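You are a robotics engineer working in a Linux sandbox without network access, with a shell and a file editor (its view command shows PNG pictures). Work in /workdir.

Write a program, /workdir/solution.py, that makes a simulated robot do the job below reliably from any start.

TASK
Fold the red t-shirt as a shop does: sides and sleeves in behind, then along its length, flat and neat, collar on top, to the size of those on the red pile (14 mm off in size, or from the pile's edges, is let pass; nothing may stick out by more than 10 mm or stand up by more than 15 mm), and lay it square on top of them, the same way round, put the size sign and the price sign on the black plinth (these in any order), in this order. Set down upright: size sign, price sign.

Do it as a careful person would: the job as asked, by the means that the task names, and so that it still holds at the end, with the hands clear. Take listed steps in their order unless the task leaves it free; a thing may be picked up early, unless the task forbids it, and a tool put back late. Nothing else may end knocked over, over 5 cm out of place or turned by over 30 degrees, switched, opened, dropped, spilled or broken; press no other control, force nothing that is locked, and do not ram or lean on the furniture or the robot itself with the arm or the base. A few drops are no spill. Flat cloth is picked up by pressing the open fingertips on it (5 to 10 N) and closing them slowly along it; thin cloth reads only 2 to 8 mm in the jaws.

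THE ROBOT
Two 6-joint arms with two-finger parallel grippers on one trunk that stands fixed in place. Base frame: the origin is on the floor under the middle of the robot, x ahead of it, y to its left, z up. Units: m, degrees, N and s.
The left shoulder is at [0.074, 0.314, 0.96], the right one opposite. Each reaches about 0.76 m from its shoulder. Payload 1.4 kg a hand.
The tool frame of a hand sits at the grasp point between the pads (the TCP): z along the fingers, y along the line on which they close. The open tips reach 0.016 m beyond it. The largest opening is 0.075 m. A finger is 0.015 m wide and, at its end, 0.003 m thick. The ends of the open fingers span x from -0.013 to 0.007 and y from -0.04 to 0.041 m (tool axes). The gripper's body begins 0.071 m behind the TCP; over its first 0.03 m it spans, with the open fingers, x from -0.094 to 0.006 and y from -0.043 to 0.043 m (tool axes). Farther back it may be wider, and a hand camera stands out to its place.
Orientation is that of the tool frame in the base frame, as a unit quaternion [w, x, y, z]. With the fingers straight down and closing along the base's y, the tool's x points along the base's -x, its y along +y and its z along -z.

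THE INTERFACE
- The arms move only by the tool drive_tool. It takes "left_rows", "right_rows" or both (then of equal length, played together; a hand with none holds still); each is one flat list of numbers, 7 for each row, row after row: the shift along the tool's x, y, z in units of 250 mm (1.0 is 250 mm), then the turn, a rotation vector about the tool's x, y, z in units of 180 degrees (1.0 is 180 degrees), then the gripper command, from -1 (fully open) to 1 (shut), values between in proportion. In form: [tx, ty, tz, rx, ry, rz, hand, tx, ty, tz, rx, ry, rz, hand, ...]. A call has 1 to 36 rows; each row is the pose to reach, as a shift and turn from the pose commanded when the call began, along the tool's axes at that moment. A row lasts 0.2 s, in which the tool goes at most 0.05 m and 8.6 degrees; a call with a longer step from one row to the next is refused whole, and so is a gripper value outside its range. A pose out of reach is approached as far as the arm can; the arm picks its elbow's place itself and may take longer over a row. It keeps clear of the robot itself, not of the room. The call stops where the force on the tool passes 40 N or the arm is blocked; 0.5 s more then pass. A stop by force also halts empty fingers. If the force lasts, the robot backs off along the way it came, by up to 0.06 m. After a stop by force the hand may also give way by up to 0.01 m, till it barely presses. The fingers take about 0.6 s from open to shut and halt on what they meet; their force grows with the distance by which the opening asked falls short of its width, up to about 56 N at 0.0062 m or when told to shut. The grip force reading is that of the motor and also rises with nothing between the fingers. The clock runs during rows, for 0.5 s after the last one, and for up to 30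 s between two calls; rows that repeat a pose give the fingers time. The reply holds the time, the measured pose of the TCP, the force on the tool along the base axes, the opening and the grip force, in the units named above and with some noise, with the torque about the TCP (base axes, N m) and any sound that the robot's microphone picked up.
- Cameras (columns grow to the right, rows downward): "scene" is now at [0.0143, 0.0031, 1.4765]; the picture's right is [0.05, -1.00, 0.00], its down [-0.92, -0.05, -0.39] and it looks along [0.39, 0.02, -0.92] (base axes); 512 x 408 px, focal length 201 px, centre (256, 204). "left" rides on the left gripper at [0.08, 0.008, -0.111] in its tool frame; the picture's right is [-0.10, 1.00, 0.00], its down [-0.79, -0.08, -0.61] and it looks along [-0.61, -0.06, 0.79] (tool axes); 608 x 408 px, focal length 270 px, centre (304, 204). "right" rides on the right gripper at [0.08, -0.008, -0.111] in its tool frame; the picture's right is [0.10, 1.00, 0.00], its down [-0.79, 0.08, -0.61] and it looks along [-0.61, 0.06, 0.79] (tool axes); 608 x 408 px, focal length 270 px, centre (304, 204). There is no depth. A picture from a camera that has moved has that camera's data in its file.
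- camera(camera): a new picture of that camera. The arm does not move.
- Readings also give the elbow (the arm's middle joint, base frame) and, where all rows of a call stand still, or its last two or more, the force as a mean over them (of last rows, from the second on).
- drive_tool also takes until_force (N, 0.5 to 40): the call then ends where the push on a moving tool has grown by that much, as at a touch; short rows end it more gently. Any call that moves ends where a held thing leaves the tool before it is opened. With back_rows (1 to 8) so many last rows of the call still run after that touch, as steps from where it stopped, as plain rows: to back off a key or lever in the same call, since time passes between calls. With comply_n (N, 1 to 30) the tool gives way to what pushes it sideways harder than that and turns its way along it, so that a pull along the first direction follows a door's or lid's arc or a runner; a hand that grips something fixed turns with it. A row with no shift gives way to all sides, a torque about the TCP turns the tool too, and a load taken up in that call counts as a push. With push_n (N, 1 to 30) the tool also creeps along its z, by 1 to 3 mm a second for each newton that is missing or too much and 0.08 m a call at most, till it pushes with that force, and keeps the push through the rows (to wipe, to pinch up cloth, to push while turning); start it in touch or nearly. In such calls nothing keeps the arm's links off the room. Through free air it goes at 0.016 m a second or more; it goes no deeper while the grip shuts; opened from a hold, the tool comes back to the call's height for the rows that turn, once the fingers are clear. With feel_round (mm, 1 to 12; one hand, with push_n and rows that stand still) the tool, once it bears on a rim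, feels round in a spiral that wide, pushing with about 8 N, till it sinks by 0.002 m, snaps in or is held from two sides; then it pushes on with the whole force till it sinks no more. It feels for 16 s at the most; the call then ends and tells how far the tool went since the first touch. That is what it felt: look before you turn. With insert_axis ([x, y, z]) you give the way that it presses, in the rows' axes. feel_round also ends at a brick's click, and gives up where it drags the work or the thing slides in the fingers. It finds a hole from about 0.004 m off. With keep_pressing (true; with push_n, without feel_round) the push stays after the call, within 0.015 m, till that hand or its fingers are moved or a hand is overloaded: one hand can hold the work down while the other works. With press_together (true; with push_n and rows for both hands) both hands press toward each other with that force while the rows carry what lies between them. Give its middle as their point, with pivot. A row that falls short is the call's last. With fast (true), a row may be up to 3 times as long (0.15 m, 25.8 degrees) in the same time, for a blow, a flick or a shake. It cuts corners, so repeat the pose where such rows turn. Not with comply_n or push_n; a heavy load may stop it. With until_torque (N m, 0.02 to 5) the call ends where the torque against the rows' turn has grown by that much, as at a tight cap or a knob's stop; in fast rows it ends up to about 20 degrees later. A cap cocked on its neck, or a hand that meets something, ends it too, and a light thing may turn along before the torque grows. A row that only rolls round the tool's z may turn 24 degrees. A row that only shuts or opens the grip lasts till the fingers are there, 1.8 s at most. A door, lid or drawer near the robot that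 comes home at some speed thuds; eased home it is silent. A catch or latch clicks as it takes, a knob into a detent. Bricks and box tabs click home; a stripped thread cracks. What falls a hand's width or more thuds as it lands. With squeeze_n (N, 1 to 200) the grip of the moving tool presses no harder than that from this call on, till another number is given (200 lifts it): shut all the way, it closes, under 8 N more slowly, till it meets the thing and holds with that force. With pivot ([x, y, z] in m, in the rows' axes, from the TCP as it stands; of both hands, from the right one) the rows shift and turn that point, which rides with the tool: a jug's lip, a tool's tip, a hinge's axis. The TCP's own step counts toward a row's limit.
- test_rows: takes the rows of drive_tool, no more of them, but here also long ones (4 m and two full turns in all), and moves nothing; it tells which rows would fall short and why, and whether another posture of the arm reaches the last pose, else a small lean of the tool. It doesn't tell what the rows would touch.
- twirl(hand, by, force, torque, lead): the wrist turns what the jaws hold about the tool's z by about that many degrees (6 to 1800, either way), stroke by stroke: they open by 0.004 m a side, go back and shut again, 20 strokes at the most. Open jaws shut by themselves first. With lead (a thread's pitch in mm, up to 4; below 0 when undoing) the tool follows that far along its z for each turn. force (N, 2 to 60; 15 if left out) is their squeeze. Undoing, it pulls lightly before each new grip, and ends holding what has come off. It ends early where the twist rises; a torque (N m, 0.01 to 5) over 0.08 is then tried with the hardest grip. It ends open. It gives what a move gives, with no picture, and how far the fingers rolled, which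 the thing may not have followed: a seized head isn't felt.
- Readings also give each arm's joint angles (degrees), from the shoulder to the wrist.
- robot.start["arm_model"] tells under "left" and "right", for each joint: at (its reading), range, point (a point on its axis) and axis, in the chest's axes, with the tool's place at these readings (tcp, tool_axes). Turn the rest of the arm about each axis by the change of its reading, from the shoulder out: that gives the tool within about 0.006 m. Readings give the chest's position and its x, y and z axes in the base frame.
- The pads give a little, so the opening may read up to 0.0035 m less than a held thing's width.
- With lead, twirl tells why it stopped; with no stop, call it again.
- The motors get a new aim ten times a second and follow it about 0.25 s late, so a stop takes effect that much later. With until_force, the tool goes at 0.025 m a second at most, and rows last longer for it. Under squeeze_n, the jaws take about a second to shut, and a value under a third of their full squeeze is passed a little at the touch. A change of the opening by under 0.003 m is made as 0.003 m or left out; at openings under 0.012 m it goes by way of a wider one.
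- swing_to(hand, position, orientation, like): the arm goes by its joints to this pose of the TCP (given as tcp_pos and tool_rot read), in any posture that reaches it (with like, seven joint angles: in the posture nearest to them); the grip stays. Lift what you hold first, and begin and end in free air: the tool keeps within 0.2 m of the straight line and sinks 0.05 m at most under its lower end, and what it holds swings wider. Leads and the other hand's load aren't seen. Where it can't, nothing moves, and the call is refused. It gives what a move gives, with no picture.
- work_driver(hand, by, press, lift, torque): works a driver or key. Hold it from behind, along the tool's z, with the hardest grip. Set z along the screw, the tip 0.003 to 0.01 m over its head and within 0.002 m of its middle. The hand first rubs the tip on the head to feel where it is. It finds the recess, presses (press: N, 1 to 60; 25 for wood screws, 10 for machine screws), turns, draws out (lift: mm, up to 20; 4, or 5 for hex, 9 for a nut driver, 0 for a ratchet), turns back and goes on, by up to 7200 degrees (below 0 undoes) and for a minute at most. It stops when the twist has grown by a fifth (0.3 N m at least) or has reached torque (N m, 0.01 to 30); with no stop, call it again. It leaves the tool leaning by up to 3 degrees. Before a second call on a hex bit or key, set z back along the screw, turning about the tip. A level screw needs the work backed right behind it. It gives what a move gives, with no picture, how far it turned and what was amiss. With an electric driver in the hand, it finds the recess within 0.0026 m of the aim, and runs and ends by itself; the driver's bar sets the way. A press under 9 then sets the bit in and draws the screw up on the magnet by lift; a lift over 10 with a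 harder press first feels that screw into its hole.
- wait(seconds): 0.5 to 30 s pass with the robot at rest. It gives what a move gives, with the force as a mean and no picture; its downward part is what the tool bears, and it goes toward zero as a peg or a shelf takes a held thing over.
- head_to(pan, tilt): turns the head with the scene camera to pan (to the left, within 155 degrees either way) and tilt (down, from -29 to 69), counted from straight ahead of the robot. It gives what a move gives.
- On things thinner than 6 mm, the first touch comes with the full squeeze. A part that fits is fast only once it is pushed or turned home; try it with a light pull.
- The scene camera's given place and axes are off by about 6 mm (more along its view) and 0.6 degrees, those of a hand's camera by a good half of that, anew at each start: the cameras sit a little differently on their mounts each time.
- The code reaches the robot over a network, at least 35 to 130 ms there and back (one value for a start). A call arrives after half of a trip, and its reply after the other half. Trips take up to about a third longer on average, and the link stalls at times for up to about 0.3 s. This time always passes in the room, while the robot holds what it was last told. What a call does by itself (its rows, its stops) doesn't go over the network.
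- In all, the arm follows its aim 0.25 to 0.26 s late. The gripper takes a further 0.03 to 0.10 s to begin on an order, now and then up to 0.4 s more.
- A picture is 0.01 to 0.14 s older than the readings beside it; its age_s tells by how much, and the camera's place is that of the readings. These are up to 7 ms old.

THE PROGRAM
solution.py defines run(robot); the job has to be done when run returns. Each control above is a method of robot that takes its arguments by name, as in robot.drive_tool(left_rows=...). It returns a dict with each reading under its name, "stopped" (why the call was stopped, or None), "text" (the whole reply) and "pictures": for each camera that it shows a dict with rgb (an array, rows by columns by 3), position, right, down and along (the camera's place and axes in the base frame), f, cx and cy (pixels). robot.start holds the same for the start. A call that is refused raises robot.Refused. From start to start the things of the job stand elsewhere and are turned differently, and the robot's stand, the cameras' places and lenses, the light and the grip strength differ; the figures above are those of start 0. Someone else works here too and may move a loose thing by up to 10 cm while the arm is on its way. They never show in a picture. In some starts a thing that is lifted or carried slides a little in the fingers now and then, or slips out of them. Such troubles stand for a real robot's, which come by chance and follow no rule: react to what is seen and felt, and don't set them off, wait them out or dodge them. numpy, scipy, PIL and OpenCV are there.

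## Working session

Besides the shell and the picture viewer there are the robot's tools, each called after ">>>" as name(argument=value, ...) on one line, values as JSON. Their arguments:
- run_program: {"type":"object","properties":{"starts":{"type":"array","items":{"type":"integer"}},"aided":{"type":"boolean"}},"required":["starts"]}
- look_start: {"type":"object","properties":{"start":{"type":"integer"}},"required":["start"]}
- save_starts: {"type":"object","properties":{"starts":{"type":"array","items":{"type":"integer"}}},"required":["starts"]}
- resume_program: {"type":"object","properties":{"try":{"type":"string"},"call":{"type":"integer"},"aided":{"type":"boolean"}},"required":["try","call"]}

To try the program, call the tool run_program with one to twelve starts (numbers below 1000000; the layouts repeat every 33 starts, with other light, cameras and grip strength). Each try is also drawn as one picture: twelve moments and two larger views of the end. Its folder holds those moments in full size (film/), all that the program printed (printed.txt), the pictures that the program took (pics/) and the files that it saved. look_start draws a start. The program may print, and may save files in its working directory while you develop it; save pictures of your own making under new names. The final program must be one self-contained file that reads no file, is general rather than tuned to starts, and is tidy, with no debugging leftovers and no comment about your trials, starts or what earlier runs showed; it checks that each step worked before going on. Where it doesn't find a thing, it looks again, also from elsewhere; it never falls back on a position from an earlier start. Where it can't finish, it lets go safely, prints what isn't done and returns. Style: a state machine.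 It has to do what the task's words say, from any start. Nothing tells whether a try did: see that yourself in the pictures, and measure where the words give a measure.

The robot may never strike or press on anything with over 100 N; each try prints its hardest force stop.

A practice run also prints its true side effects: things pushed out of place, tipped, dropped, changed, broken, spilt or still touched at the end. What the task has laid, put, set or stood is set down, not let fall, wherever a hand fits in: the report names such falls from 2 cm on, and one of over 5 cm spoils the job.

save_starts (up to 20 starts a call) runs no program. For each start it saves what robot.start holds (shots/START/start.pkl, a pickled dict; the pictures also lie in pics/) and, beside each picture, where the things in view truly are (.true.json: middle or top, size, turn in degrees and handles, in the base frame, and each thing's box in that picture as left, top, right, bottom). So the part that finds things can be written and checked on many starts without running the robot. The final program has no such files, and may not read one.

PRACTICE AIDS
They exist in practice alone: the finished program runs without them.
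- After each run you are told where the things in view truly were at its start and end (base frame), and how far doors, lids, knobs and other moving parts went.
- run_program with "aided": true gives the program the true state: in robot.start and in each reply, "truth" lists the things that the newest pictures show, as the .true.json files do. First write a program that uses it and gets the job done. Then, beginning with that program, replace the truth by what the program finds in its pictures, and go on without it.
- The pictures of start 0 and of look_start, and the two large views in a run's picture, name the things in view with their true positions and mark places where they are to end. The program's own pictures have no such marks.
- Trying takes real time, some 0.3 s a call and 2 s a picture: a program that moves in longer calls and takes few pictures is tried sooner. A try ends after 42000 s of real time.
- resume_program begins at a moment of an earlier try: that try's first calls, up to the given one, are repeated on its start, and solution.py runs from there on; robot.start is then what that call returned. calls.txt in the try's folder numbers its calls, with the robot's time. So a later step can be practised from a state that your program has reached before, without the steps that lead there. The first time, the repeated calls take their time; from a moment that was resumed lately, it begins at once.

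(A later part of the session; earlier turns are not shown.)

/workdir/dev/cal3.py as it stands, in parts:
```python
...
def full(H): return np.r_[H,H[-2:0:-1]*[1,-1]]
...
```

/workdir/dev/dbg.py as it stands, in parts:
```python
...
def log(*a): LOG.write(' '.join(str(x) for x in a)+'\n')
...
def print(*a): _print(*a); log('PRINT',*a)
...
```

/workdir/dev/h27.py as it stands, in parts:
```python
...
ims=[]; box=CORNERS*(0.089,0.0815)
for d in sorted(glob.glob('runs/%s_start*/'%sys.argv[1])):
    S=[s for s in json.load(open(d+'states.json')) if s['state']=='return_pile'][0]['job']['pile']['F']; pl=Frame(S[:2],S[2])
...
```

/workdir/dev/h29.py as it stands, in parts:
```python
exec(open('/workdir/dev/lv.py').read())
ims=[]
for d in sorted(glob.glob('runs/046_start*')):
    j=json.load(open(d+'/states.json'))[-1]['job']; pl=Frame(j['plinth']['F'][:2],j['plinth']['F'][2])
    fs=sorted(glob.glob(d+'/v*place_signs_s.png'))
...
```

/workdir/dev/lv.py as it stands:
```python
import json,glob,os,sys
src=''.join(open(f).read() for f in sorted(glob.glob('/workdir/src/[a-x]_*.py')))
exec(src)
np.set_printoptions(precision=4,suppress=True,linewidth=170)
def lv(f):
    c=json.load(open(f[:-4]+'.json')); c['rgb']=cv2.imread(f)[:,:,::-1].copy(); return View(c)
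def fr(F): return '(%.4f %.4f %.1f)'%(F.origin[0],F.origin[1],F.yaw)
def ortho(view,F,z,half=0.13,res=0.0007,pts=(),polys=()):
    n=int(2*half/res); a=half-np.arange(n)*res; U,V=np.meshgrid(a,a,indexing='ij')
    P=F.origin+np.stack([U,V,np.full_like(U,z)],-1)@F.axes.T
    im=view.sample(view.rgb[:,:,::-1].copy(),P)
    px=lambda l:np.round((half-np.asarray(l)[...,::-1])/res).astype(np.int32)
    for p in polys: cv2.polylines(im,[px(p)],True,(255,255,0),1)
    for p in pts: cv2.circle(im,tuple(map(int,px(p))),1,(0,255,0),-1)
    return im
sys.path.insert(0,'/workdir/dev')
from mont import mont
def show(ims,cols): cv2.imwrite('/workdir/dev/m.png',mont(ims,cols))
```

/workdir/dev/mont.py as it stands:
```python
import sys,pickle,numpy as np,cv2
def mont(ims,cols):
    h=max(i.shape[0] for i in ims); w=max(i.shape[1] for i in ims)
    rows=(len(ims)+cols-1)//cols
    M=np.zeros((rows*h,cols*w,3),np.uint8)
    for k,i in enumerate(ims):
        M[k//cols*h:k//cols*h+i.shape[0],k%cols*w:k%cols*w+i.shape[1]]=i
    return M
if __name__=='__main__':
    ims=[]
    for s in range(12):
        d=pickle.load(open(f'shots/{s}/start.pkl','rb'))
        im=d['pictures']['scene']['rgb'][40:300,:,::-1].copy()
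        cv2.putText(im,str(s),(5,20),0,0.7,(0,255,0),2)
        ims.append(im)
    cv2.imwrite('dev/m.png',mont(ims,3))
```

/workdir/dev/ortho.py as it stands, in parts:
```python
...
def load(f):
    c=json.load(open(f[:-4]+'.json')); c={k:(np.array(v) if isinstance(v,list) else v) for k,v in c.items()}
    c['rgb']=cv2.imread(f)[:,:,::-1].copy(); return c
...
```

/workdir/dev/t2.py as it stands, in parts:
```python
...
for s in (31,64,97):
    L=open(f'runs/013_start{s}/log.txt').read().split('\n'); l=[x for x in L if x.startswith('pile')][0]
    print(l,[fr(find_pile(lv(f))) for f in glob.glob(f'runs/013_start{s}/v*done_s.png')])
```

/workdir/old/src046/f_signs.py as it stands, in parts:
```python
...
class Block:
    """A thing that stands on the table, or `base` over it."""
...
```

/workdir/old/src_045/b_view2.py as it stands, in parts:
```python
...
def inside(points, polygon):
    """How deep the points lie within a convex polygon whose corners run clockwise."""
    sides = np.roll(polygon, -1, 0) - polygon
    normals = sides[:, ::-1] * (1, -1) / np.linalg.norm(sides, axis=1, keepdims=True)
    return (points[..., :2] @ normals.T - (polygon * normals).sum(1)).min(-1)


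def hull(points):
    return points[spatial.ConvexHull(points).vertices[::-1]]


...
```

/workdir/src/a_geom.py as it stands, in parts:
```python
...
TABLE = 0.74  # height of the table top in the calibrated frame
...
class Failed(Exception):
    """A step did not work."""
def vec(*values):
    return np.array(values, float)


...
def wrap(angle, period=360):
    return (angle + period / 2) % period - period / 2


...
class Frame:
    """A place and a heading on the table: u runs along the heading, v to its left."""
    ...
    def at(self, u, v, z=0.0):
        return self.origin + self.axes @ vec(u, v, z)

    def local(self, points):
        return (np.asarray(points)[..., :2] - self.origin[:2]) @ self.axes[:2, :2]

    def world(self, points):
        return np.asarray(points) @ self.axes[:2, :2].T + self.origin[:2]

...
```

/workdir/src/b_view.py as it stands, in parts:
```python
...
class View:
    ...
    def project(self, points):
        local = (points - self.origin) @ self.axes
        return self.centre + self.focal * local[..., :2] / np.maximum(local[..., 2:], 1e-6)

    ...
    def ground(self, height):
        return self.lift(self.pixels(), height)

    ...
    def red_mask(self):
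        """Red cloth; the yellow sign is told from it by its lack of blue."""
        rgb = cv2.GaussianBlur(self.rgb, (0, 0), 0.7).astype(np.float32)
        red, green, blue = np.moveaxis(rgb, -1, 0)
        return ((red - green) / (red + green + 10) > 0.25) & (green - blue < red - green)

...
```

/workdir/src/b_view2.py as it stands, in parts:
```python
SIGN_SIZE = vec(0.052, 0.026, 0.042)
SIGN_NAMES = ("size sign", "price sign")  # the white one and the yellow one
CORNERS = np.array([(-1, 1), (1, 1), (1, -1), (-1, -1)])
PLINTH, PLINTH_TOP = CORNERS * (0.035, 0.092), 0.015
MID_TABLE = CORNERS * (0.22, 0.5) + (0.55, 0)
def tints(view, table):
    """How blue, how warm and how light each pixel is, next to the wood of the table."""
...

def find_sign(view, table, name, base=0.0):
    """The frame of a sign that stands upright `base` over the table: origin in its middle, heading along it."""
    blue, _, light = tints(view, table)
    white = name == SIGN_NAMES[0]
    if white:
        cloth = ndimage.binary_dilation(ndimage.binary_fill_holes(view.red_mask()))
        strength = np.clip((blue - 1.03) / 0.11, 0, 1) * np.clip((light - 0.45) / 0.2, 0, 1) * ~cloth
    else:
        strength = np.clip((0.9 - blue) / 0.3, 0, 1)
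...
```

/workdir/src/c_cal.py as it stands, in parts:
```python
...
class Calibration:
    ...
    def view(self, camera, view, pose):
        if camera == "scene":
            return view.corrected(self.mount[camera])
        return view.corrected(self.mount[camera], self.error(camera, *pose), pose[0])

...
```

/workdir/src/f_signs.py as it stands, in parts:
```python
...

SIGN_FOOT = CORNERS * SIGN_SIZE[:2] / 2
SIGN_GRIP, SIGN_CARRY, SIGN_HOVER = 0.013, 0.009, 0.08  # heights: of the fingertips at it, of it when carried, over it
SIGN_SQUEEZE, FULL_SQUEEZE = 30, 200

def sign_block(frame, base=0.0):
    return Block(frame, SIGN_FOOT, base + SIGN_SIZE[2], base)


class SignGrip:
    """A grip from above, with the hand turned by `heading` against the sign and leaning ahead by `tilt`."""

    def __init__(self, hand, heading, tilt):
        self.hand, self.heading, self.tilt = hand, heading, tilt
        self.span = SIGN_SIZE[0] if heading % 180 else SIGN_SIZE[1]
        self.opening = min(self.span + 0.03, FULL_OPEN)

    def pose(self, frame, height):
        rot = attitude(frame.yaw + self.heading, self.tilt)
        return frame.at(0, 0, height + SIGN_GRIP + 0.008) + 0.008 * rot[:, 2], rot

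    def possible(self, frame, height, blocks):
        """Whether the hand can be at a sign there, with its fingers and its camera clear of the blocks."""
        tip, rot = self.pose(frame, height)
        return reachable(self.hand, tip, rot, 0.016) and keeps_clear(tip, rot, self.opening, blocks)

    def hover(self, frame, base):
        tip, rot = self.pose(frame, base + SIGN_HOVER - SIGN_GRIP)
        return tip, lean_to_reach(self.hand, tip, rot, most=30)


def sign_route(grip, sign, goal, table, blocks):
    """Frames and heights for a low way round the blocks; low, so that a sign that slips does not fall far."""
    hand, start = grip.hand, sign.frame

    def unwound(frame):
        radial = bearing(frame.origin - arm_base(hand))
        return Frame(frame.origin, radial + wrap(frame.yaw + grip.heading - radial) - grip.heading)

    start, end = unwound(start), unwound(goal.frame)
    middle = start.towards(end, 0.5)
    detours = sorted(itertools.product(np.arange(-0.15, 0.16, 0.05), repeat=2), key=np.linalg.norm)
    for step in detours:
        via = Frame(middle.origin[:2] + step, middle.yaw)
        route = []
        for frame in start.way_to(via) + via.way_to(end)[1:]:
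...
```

View /workdir/dev/m.png

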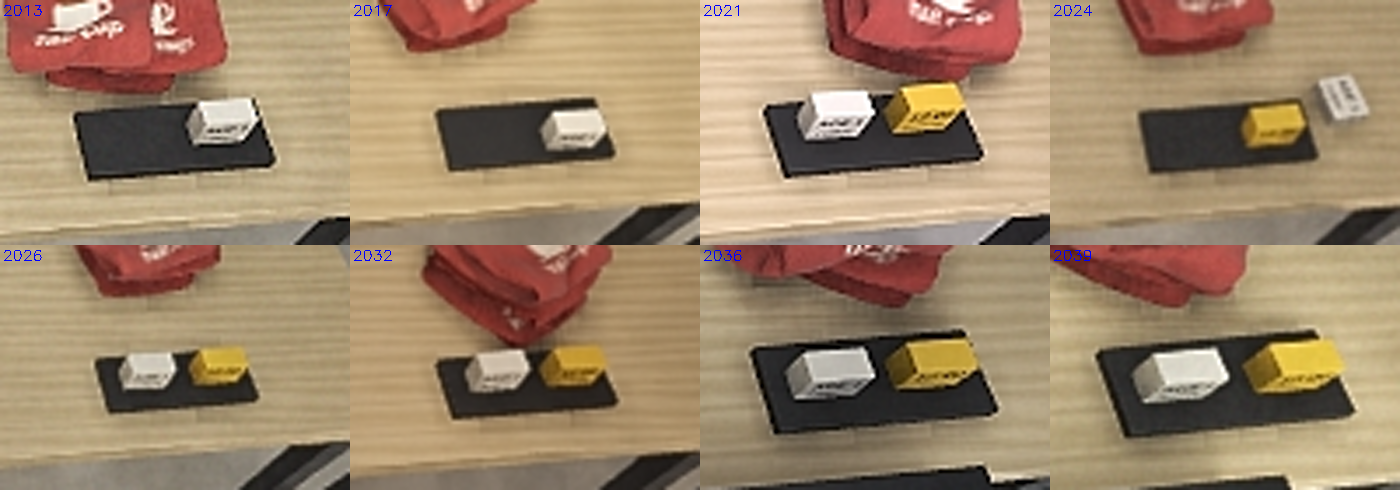

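```bash
cd /workdir; python3 - <<'E'
p='src/b_view2.py'; s=open(p).read()
i=s.index('def find_sign(')
s=s[:i]+'''def sign_block(frame, base=0.0):
    return Block(frame, SIGN_FOOT, base + SIGN_SIZE[2], base)


def find_sign(view, table, plinth, name):
    """A sign that stands upright on the table or on the plinth; its frame is in its middle and heads along it."""
    blue, _, light = tints(view, table)
    white = name == SIGN_NAMES[0]
    if white:
        cloth = ndimage.binary_dilation(ndimage.binary_fill_holes(view.red_mask()))
        strength = np.clip((blue - 1.03) / 0.11, 0, 1) * np.clip((light - 0.45) / 0.2, 0, 1) * ~cloth
    else:
        strength = np.clip((0.9 - blue) / 0.3, 0, 1)
    top = view.ground(SIGN_SIZE[2])
    labels, _ = ndimage.label(ndimage.binary_opening(strength > 0.6, np.ones((3, 3))) & (inside(top, table) > 0))

    def drawn(pose, base, pixels):
        """The sign as it would look; on the table the sides of the white one take on the tint of the wood."""
        frame = Frame(pose[:2], pose[2] * 1000)
        faces = [view.project(np.array([frame.at(*corner, base + z) for corner in SIGN_FOOT])) for z in (0, SIGN_SIZE[2])]
        whole, lid = (np.clip(0.5 + inside(pixels, hull(p)) / 2, 0, 1) for p in (np.vstack(faces), faces[1]))
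        return lid + (whole - lid) * (1 if not white else 0.75 if base else 0.4)

    best = (0.3, None)
    for label, box in enumerate(ndimage.find_objects(labels), 1):
        blob = top[labels == label, :2]
        if not 0.025 < np.ptp(blob, axis=0).max() < 0.12:
            continue
        base = PLINTH_TOP * (inside(plinth.local(blob.mean(0)), PLINTH) > 0)
        margin = (box[0].stop - box[0].start + box[1].stop - box[1].start) // 5 + 2
        window = tuple(slice(max(s.start - margin, 0), s.stop + margin) for s in box)
        pixels, seen = view.pixels()[window], strength[window]
        for yaw in (0, 0.06, 0.12):
            fit = optimize.least_squares(lambda pose: (drawn(pose, base, pixels) - seen).ravel(),
                                         np.r_[blob.mean(0), yaw], x_scale=0.01, max_nfev=20)
            misfit = 2 * fit.cost / (drawn(fit.x, base, pixels) ** 2).sum().clip(1)
            if misfit < best[0]:
                best = (misfit, sign_block(Frame(fit.x[:2], wrap(fit.x[2] * 1000, 180)), base))
    if best[1] is None:
        raise Failed(f"the {name} is not in view, or not upright")
    return best[1]
'''
s=s.replace("PLINTH, PLINTH_TOP =","SIGN_FOOT = CORNERS * SIGN_SIZE[:2] / 2\nPLINTH, PLINTH_TOP =")
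open(p,'w').write(s)
p='src/f_signs.py'; s=open(p).read()
s=s.replace("SIGN_FOOT = CORNERS * SIGN_SIZE[:2] / 2\n","").replace('''def sign_block(frame, base=0.0):
    return Block(frame, SIGN_FOOT, base + SIGN_SIZE[2], base)


''','')
open(p,'w').write(s)
E
cat > dev/h30.py <<'E'
exec(open('/workdir/dev/lv.py').read().replace("exec(src)","exec(src.replace('best = (0.3, None)','best = (3, None)').replace('    if best[1] is None:\\n        raise Failed(f\"the {name} is not in view, or','    MIS[0]=best[0]\\n    if best[1] is None:\\n        raise Failed(f\"the {name} is not in view, or'))"))
import re
MIS=[0]; rows=[]
for d in sorted(glob.glob('runs/%s_start*'%sys.argv[1])):
    j=json.load(open(d+'/states.json'))[-1]['job']; pl=Frame(j['plinth']['F'][:2],j['plinth']['F'][2]); table=np.array(j['table']['A'])
    L=open(d+'/log.txt').read().split('\n'); T={n:[] for n in SIGN_NAMES}
    for i,l in enumerate(L):
        m=re.match(r'  TRUE \w+ (\w+ sign) (\[.*\]) (\S+) (\S+)',l)
        if m: T[m[1]].append((i,np.array(eval(m[2])),float(m[3]),float(m[4])))
    seen=set()
    for i,l in enumerate(L):
        m=re.match(r'  pic (v\d+_(clear_room|place_signs)_(\w))',l)
        if not m: continue
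        v=lv(d+'/'+m[1]+'.png')
        for n in SIGN_NAMES:
            c=[t for t in T[n] if t[0]<i][-1:]+[t for t in T[n] if t[0]>i][:1]
            if not c: continue
            if m[3]!='s' and not L[i+1].startswith('  sign '+n): continue
            key=(n,m[3],tuple(c[0][1]),tuple(v.axes[:,2].round(1)))
            if key in seen: continue
            seen.add(key)
            try: b=find_sign(v,table,pl,n)
            except Failed: print(d[-4:],m[1],n,'NONE',c[0][1]); continue
            t=min(c,key=lambda t:np.linalg.norm((t[1]-b.frame.origin)[:2])); e=(b.frame.origin-t[1])[:2]*1000; ey=wrap(b.frame.yaw-t[2],180)
            rows.append((n[0]+m[3]+('P' if b.base else 'T'),MIS[0],*e,ey))
            if MIS[0]>0.22 or abs(e).max()>22 or abs(ey)>12 or t[3]>5: print(d[-4:],m[1],n,'mis %.2f'%MIS[0],fr(b.frame),b.base,e.round(),round(ey),'tilt',t[3])
for k in sorted(set(r[0] for r in rows)):
    a=np.array([r[1:] for r in rows if r[0]==k]); print(k,len(a),'misfit',np.percentile(a[:,0],(50,90,100)),'err',np.median(a[:,1:],0),np.percentile(abs(a[:,1:]),90,axis=0))
E
time python3 dev/h30.py 046
```

```text
2013 v06_clear_room_s size sign mis 0.10 (0.3995 0.2544 -17.3) 0.0 [-21. -80.] -18 tilt 0.0
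2013 v08_clear_room_l size sign mis 0.02 (0.4006 0.2553 -18.1) 0.0 [-20. -79.] -19 tilt 0.0
2017 v06_clear_room_s size sign mis 0.10 (0.4145 0.2547 -21.9) 0.0 [-24. -64.] -20 tilt 0.0
2017 v08_clear_room_l size sign mis 0.03 (0.4079 0.2551 -20.6) 0.0 [-30. -64.] -19 tilt 0.0
2021 v06_clear_room_s size sign mis 0.09 (0.4236 0.2672 78.9) 0.0 [ 31. -52.] -7 tilt 0.0
2021 v08_clear_room_l size sign mis 0.03 (0.4282 0.2678 79.5) 0.0 [ 35. -51.] -7 tilt 0.0
2024 v31_place_signs_r size sign mis 0.03 (0.3445 -0.0733 2.0) 0.0 [-18. -72.] 2 tilt 0.0
2024 v32_place_signs_r size sign mis 0.03 (0.3445 -0.0736 1.9) 0.0 [-18. -73.] 2 tilt 0.0
2024 v45_place_signs_s size sign mis 0.31 (0.3870 -0.4295 9.4) 0.0 [-8.  1.] 4 tilt 90.0
2024 v47_place_signs_s size sign mis 0.28 (0.3885 -0.4280 12.2) 0.0 [-7.  2.] 7 tilt 90.0
2026 v06_clear_room_s size sign mis 0.22 (0.3666 0.2526 6.3) 0.0 [-30. -49.] 5 tilt 0.0
2026 v08_clear_room_l size sign mis 0.04 (0.3673 0.2491 6.4) 0.0 [-30. -53.] 5 tilt 0.0
2026 v10_clear_room_s size sign mis 0.27 (0.3890 0.3074 -1.0) 0.0 [-8.  5.] -2 tilt 0.0
2026 v42_place_signs_l size sign mis 0.03 (0.3824 0.3498 -2.0) 0.0 [-15.  48.] -3 tilt 0.0
2031 v06_clear_room_s size sign mis 0.12 (0.3582 0.2251 2.4) 0.0 [-134.  -67.] 2 tilt 0.0
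2031 v08_clear_room_l size sign mis 0.04 (0.3548 0.2231 2.0) 0.0 [-137.  -69.] 2 tilt 0.0
2032 v06_clear_room_s size sign mis 0.35 (0.3838 0.2016 69.6) 0.0 [ -18. -217.] 69 tilt 0.0
2032 v07_clear_room_s size sign mis 0.28 (0.3837 0.2065 66.6) 0.0 [ -18. -213.] 66 tilt 0.0
2032 v08_clear_room_s size sign mis 0.35 (0.3839 0.2020 69.8) 0.0 [ -18. -217.] 69 tilt 0.0
2032 v09_clear_room_l size sign mis 0.01 (0.3830 0.1987 65.5) 0.0 [ -19. -220.] 64 tilt 0.0
2032 v12_clear_room_s size sign mis 0.39 (0.4448 -0.7412 -4.5) 0.0 [   43. -1160.] -6 tilt 0.0
2032 v40_place_signs_l price sign mis 0.02 (0.5124 0.3773 -17.1) 0.0 [30. 38.] 13 tilt 0.0
2032 v41_place_signs_l price sign mis 0.13 (0.5379 0.4056 -12.8) 0.0 [56. 67.] 17 tilt 0.0
2032 v42_place_signs_l price sign mis 0.01 (0.5443 0.4041 -13.8) 0.0 [62. 65.] 16 tilt 0.0
2032 v53_place_signs_s price sign mis 0.07 (0.3996 -0.4888 77.2) 0.015 [-17.  -4.] -13 tilt 0.0
2032 v55_place_signs_s price sign mis 0.07 (0.3983 -0.4810 76.4) 0.015 [-19.   4.] -14 tilt 0.0
2036 v06_clear_room_s price sign mis 0.02 (0.2843 0.2678 49.3) 0.0 [37. 76.] -1 tilt 0.0
2036 v08_clear_room_l price sign mis 0.02 (0.2813 0.2697 48.3) 0.0 [34. 78.] -2 tilt 0.0
2039 v06_clear_room_s size sign mis 0.14 (0.3700 0.1684 -49.2) 0.0 [ -56. -127.] -50 tilt 0.0
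2039 v08_clear_room_l size sign mis 0.02 (0.3723 0.1697 -49.9) 0.0 [ -54. -125.] -51 tilt 0.0
plT 12 misfit [0.0225 0.0598 0.1342] err [-0.2069  6.1084 -0.3858] [53.7331 66.4697 15.9096]
prT 6 misfit [0.0077 0.0115 0.0127] err [-4.1645 -1.1262  0.1601] [12.6872  5.251   0.6894]
psP 19 misfit [0.075  0.1177 0.1745] err [-8.252  -2.0701 -9.4752] [16.6743 11.7057 11.3685]
psT 34 misfit [0.0224 0.0417 0.0485] err [-7.1771 -0.9487  0.4052] [14.3728  9.9042  3.0901]
slT 15 misfit [0.0258 0.0376 0.0414] err [-14.569   -5.589   -0.7542] [ 46.2758 106.6323  38.2165]
srT 10 misfit [0.0224 0.0349 0.0429] err [-5.8984 -1.0937  0.6391] [18.4647 72.3468  1.9317]
ssP 26 misfit [0.0963 0.1201 0.1264] err [-5.9753 -0.2541 -0.623 ] [14.8025  9.891   2.9496]
ssT 27 misfit [0.1008 0.327  0.3892] err [-7.2205 -2.8778 -0.2986] [ 35.5036 214.3321  56.3745]
real	1m0.131s
user	1m23.969s
sys	0m4.083s
```

```bash
cd /workdir; cat > dev/h31.py <<'E'
exec(open('/workdir/dev/lv.py').read())
ims=[]
for d,f,p in (('2032','v06_clear_room_s',(0.3838,0.2016)),('2032','v11_clear_room_s',(0.39,0.42)),('2032','v13_clear_room_s',(0.39,0.42)),('2026','v10_clear_room_s',(0.389,0.307)),('2013','v06_clear_room_s',(0.3995,0.2544))):
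    d='runs/046_start'+d; j=json.load(open(d+'/states.json'))[-1]['job']; table=np.array(j['table']['A']); v=lv(d+'/'+f+'.png')
    blue,warm,light=tints(v,table); c=v.project(vec(*p,TABLE+0.03)).astype(int); w=(slice(c[1]-20,c[1]+20),slice(c[0]-20,c[0]+20))
    g=lambda a,lo,hi:np.repeat((np.clip((a[w]-lo)/(hi-lo),0,1)*255).astype(np.uint8)[...,None],3,2)
    for im in (v.rgb[w][:,:,::-1],g(blue,0.9,1.3),g(-warm,-1.05,-0.8),g(light,0.5,1.3)): ims.append(cv2.resize(im,None,fx=5,fy=5,interpolation=cv2.INTER_NEAREST))
    print(blue[w].max(),warm[w].min(),light[w].max(),v.rgb[c[1],c[0]],v.rgb[c[1]+15,c[0]-15])
show(ims,8)
E
python3 dev/h31.py
```

```text
1.249656 0.89623195 1.4761374 [228 214 197] [214 188 147]
1.245979 0.89578575 1.5010384 [241 224 202] [221 195 153]
1.2456214 0.89706254 1.4937255 [229 215 198] [219 192 153]
1.2204977 0.92195183 1.459054 [237 232 220] [232 215 180]
1.2145644 0.9166093 1.3691784 [242 238 230] [223 206 171]
```

View /workdir/dev/m.png

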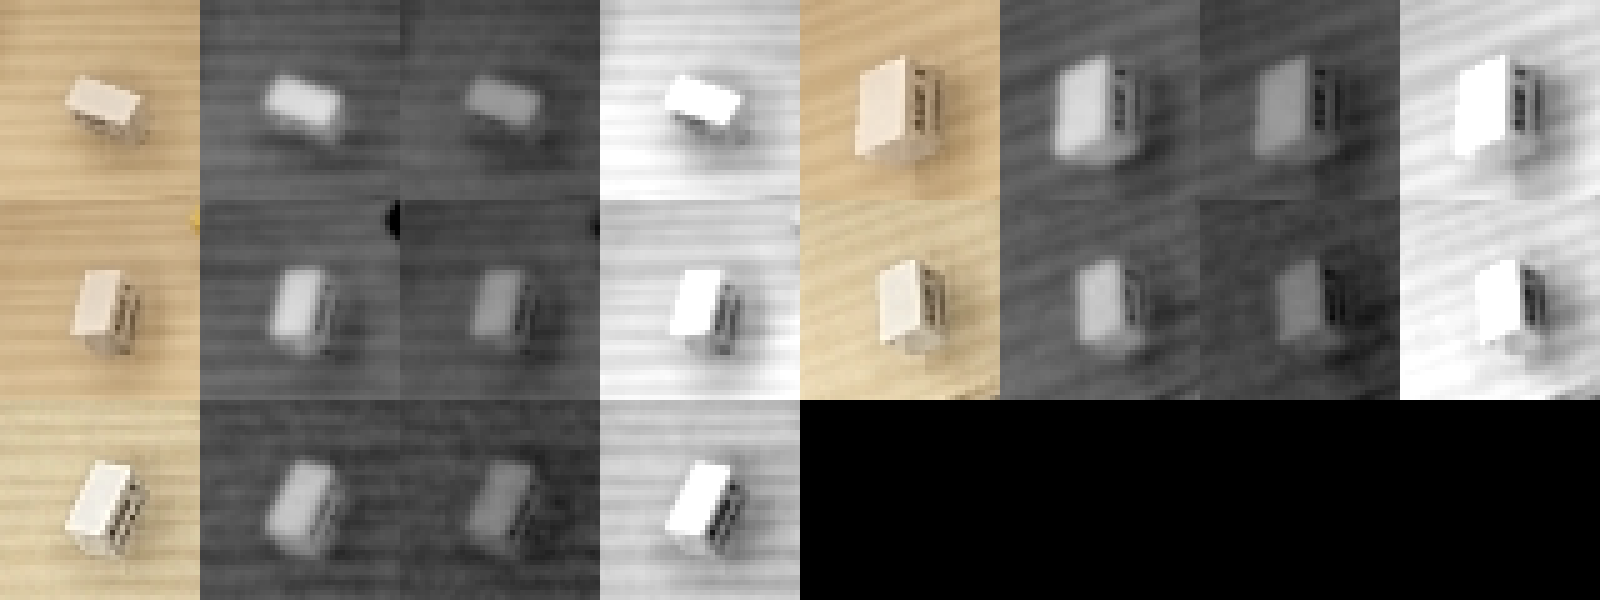

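```bash
cd /workdir; python3 - <<'E'
p='src/b_view2.py'; s=open(p).read()
s=s.replace('''    def drawn(pose, base, pixels):
        """The sign as it would look; on the table the sides of the white one take on the tint of the wood."""''','''    def drawn(pose, base, pixels, seen):
        """The sign as it would look; the sides of the white one take on more or less of the tint of the wood."""''')
s=s.replace('''        return lid + (whole - lid) * (1 if not white else 0.75 if base else 0.4)
''','''        sides = whole - lid
        return lid + sides * (np.clip((sides * (seen - lid)).sum() / ((sides**2).sum() + 1), 0, 1) if white else 1)
''')
s=s.replace("drawn(pose, base, pixels) - seen","drawn(pose, base, pixels, seen) - seen").replace("drawn(fit.x, base, pixels) **","drawn(fit.x, base, pixels, seen) **")
open(p,'w').write(s)
E
sed -i "s/if MIS\[0\]>0.22 or abs(e).max()>22 or abs(ey)>12 or t\[3\]>5/if MIS[0]>0.15 or t[3]>5 or abs(e).max()>250/" dev/h30.py; python3 dev/h30.py 046
```

```text
2024 v31_place_signs_r size sign mis 0.02 (0.7992 0.5538 0.9) 0.0 [436. 555.] 1 tilt 0.0
2024 v45_place_signs_s size sign mis 0.08 (0.3913 -0.4318 9.8) 0.0 [-4. -2.] 5 tilt 90.0
2024 v45_place_signs_s price sign mis 0.17 (0.3600 -0.3371 80.9) 0.015 [-0. -4.] -10 tilt 0.0
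2024 v47_place_signs_s size sign mis 0.09 (0.3929 -0.4308 8.7) 0.0 [-2. -1.] 4 tilt 90.0
2024 v47_place_signs_s price sign mis 0.17 (0.3609 -0.3356 81.7) 0.015 [ 1. -3.] -9 tilt 0.0
2026 v10_clear_room_s size sign mis 0.21 (0.3901 0.3087 1.4) 0.0 [-7.  7.] 0 tilt 0.0
2032 v08_clear_room_s size sign mis 0.16 (0.3872 0.2043 69.2) 0.0 [ -15. -215.] 68 tilt 0.0
2032 v12_clear_room_s size sign mis 0.29 (0.3928 0.4190 -3.8) 0.0 [-9.  0.] -5 tilt 0.0
plT 12 misfit [0.0225 0.0598 0.1342] err [-0.2069  6.1084 -0.3858] [53.7331 66.4697 15.9096]
prT 6 misfit [0.0077 0.0115 0.0127] err [-4.1645 -1.1262  0.1601] [12.6872  5.251   0.6894]
psP 19 misfit [0.075  0.1177 0.1745] err [-8.252  -2.0701 -9.4752] [16.6743 11.7057 11.3685]
psT 34 misfit [0.0224 0.0417 0.0485] err [-7.1771 -0.9487  0.4052] [14.3728  9.9042  3.0901]
slT 15 misfit [0.0189 0.0285 0.0289] err [-14.7556  -5.9294  -0.8043] [ 46.3234 106.5731  38.2449]
srT 10 misfit [0.0171 0.0204 0.0219] err [-4.6493  1.9415  0.5958] [ 59.8989 120.8366   1.5735]
ssP 26 misfit [0.0463 0.062  0.0706] err [-5.4527 -0.8199 -0.0539] [14.7271  9.7359  2.5839]
ssT 27 misfit [0.0648 0.151  0.286 ] err [-6.0588 -1.5448 -0.1863] [ 29.5951 159.8826  58.0165]
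```

```bash
cd /workdir; cat > dev/h31.py <<'E'
exec(open('/workdir/dev/lv.py').read().replace("exec(src)","exec(src.replace('best = (0.3, None)','best = (3, None)').replace('                best = (misfit,','                DBG[:]=[view.rgb[window][:,:,::-1],seen,drawn(fit.x,base,pixels,seen),misfit]\\n                best = (misfit,'))"))
ims=[]; DBG=[]
for d,f in (('2032','v08_clear_room_s'),('2032','v12_clear_room_s'),('2026','v10_clear_room_s'),('2024','v45_place_signs_s'),('2024','v31_place_signs_r')):
    d='runs/046_start'+d; j=json.load(open(d+'/states.json'))[-1]['job']; table=np.array(j['table']['A']); v=lv(d+'/'+f+'.png');pl=Frame(j['plinth']['F'][:2],j['plinth']['F'][2])
    find_sign(v,table,pl,'size sign'); print(DBG[3])
    g=lambda a:np.repeat((np.clip(a,0,1)*255).astype(np.uint8)[...,None],3,2)
    for im in (DBG[0],g(DBG[1]),g(DBG[2])): ims.append(cv2.resize(im,(200,200),interpolation=cv2.INTER_NEAREST))
ims.append(cv2.resize(v.rgb[:,:,::-1],(200,134)))
show(ims,6)
E
python3 dev/h31.py
```

```text
0.16467045102395875
0.2860065564272254
0.21461215051405635
0.07732874057055754
0.019373162131456206
```

View /workdir/dev/m.png

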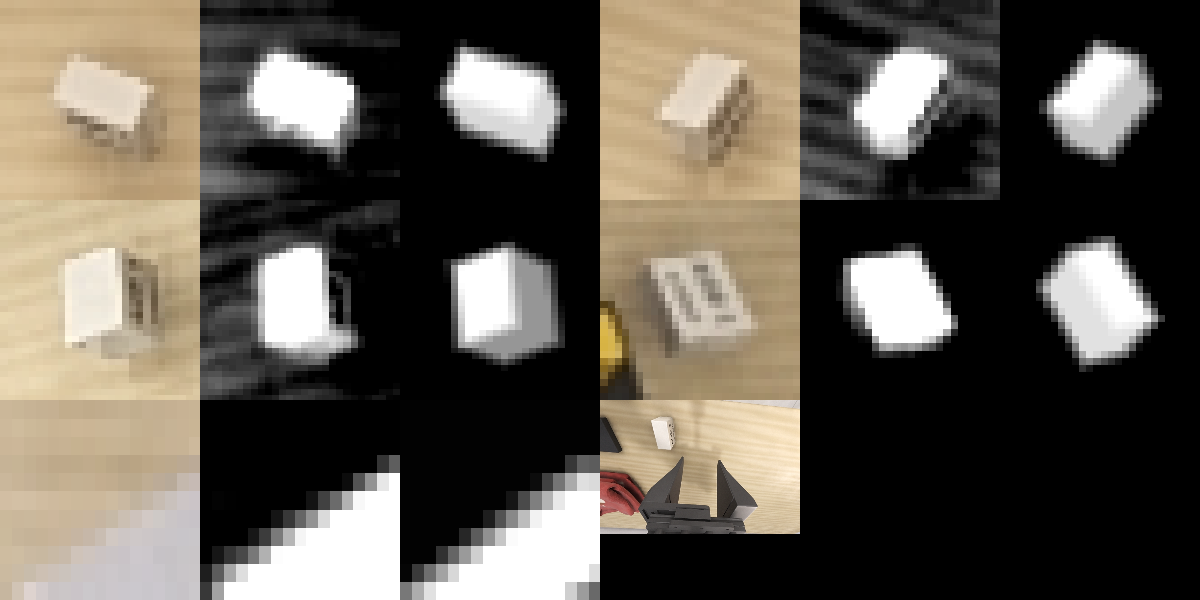

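```bash
cd /workdir; python3 - <<'E'
p='src/b_view2.py'; s=open(p).read()
s=s.replace('''        strength = np.clip((blue - 1.03) / 0.11, 0, 1) * np.clip((light - 0.45) / 0.2, 0, 1) * ~cloth
''','''        gloss = np.clip(ndimage.median_filter(blue[::8, ::8], 9), 0.97, 1.06).repeat(8, 0).repeat(8, 1)
        strength = np.clip((blue - gloss - 0.02) / 0.14, 0, 1) * np.clip((light - 0.45) / 0.2, 0, 1) * ~cloth
''')
s=s.replace('''            misfit = 2 * fit.cost / (drawn(fit.x, base, pixels, seen) ** 2).sum().clip(1)
            if misfit < best[0]:
''','''            shape = drawn(fit.x, base, pixels, seen)
            misfit = 2 * fit.cost / (shape**2).sum().clip(1)
            if misfit < best[0] and shape[1:-1, 1:-1].sum() > 0.97 * shape.sum():
''')
open(p,'w').write(s)
E
sed -i "s/MIS\[0\]>0.15/MIS[0]>0.12/" dev/h30.py; python3 dev/h30.py 046
```

```text
2021 v41_place_signs_l size sign mis 0.17 (0.3824 0.3144 78.1) 0.0 [-11.  -5.] -8 tilt 0.0
2021 v45_place_signs_r size sign mis 0.34 (0.7961 0.2533 1.3) 0.0 [395. 247.] 0 tilt 0.0
2024 v31_place_signs_r size sign mis 0.16 (0.3462 -0.0737 3.2) 0.0 [-17. -73.] 3 tilt 0.0
2024 v45_place_signs_s size sign mis 0.06 (0.3913 -0.4320 10.8) 0.0 [-4. -2.] 6 tilt 90.0
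2024 v45_place_signs_s price sign mis 0.17 (0.3600 -0.3371 80.9) 0.015 [-0. -4.] -10 tilt 0.0
2024 v47_place_signs_s size sign mis 0.07 (0.3929 -0.4309 8.5) 0.0 [-2. -1.] 3 tilt 90.0
2024 v47_place_signs_s price sign mis 0.17 (0.3609 -0.3356 81.7) 0.015 [ 1. -3.] -9 tilt 0.0
2026 v42_place_signs_l size sign mis 0.15 (0.3824 0.3496 -2.2) 0.0 [-15.  48.] -3 tilt 0.0
2032 v41_place_signs_l price sign mis 0.13 (0.5379 0.4056 -12.8) 0.0 [56. 67.] 17 tilt 0.0
2039 v49_place_signs_s price sign NONE [ 0.264 -0.534  0.776]
2039 v52_place_signs_s price sign mis 0.17 (0.2617 -0.5281 26.7) 0.015 [-2.  6.] -63 tilt 0.0
plT 12 misfit [0.0225 0.0598 0.1342] err [-0.2069  6.1084 -0.3858] [53.7331 66.4697 15.9096]
prT 6 misfit [0.0077 0.0115 0.0127] err [-4.1645 -1.1262  0.1601] [12.6872  5.251   0.6894]
psP 18 misfit [0.0751 0.1693 0.1745] err [-8.2917 -2.1085 -9.719 ] [16.7695 11.9442 13.0509]
psT 34 misfit [0.0224 0.0417 0.0485] err [-7.1771 -0.9487  0.4052] [14.3728  9.9042  3.0901]
slT 15 misfit [0.0629 0.135  0.1657] err [-14.6473  -4.5889  -0.3933] [ 46.1769 106.7984  38.1614]
srT 10 misfit [0.0447 0.174  0.3352] err [-4.3653  1.8134  0.7477] [55.5728 90.1901  2.0105]
ssP 26 misfit [0.0513 0.0626 0.067 ] err [-5.8936 -0.7389  0.0027] [14.8524  9.4218  2.2091]
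ssT 27 misfit [0.0343 0.0626 0.0658] err [-7.6697 -2.0465 -0.1118] [ 30.726  161.1032  55.9428]
```

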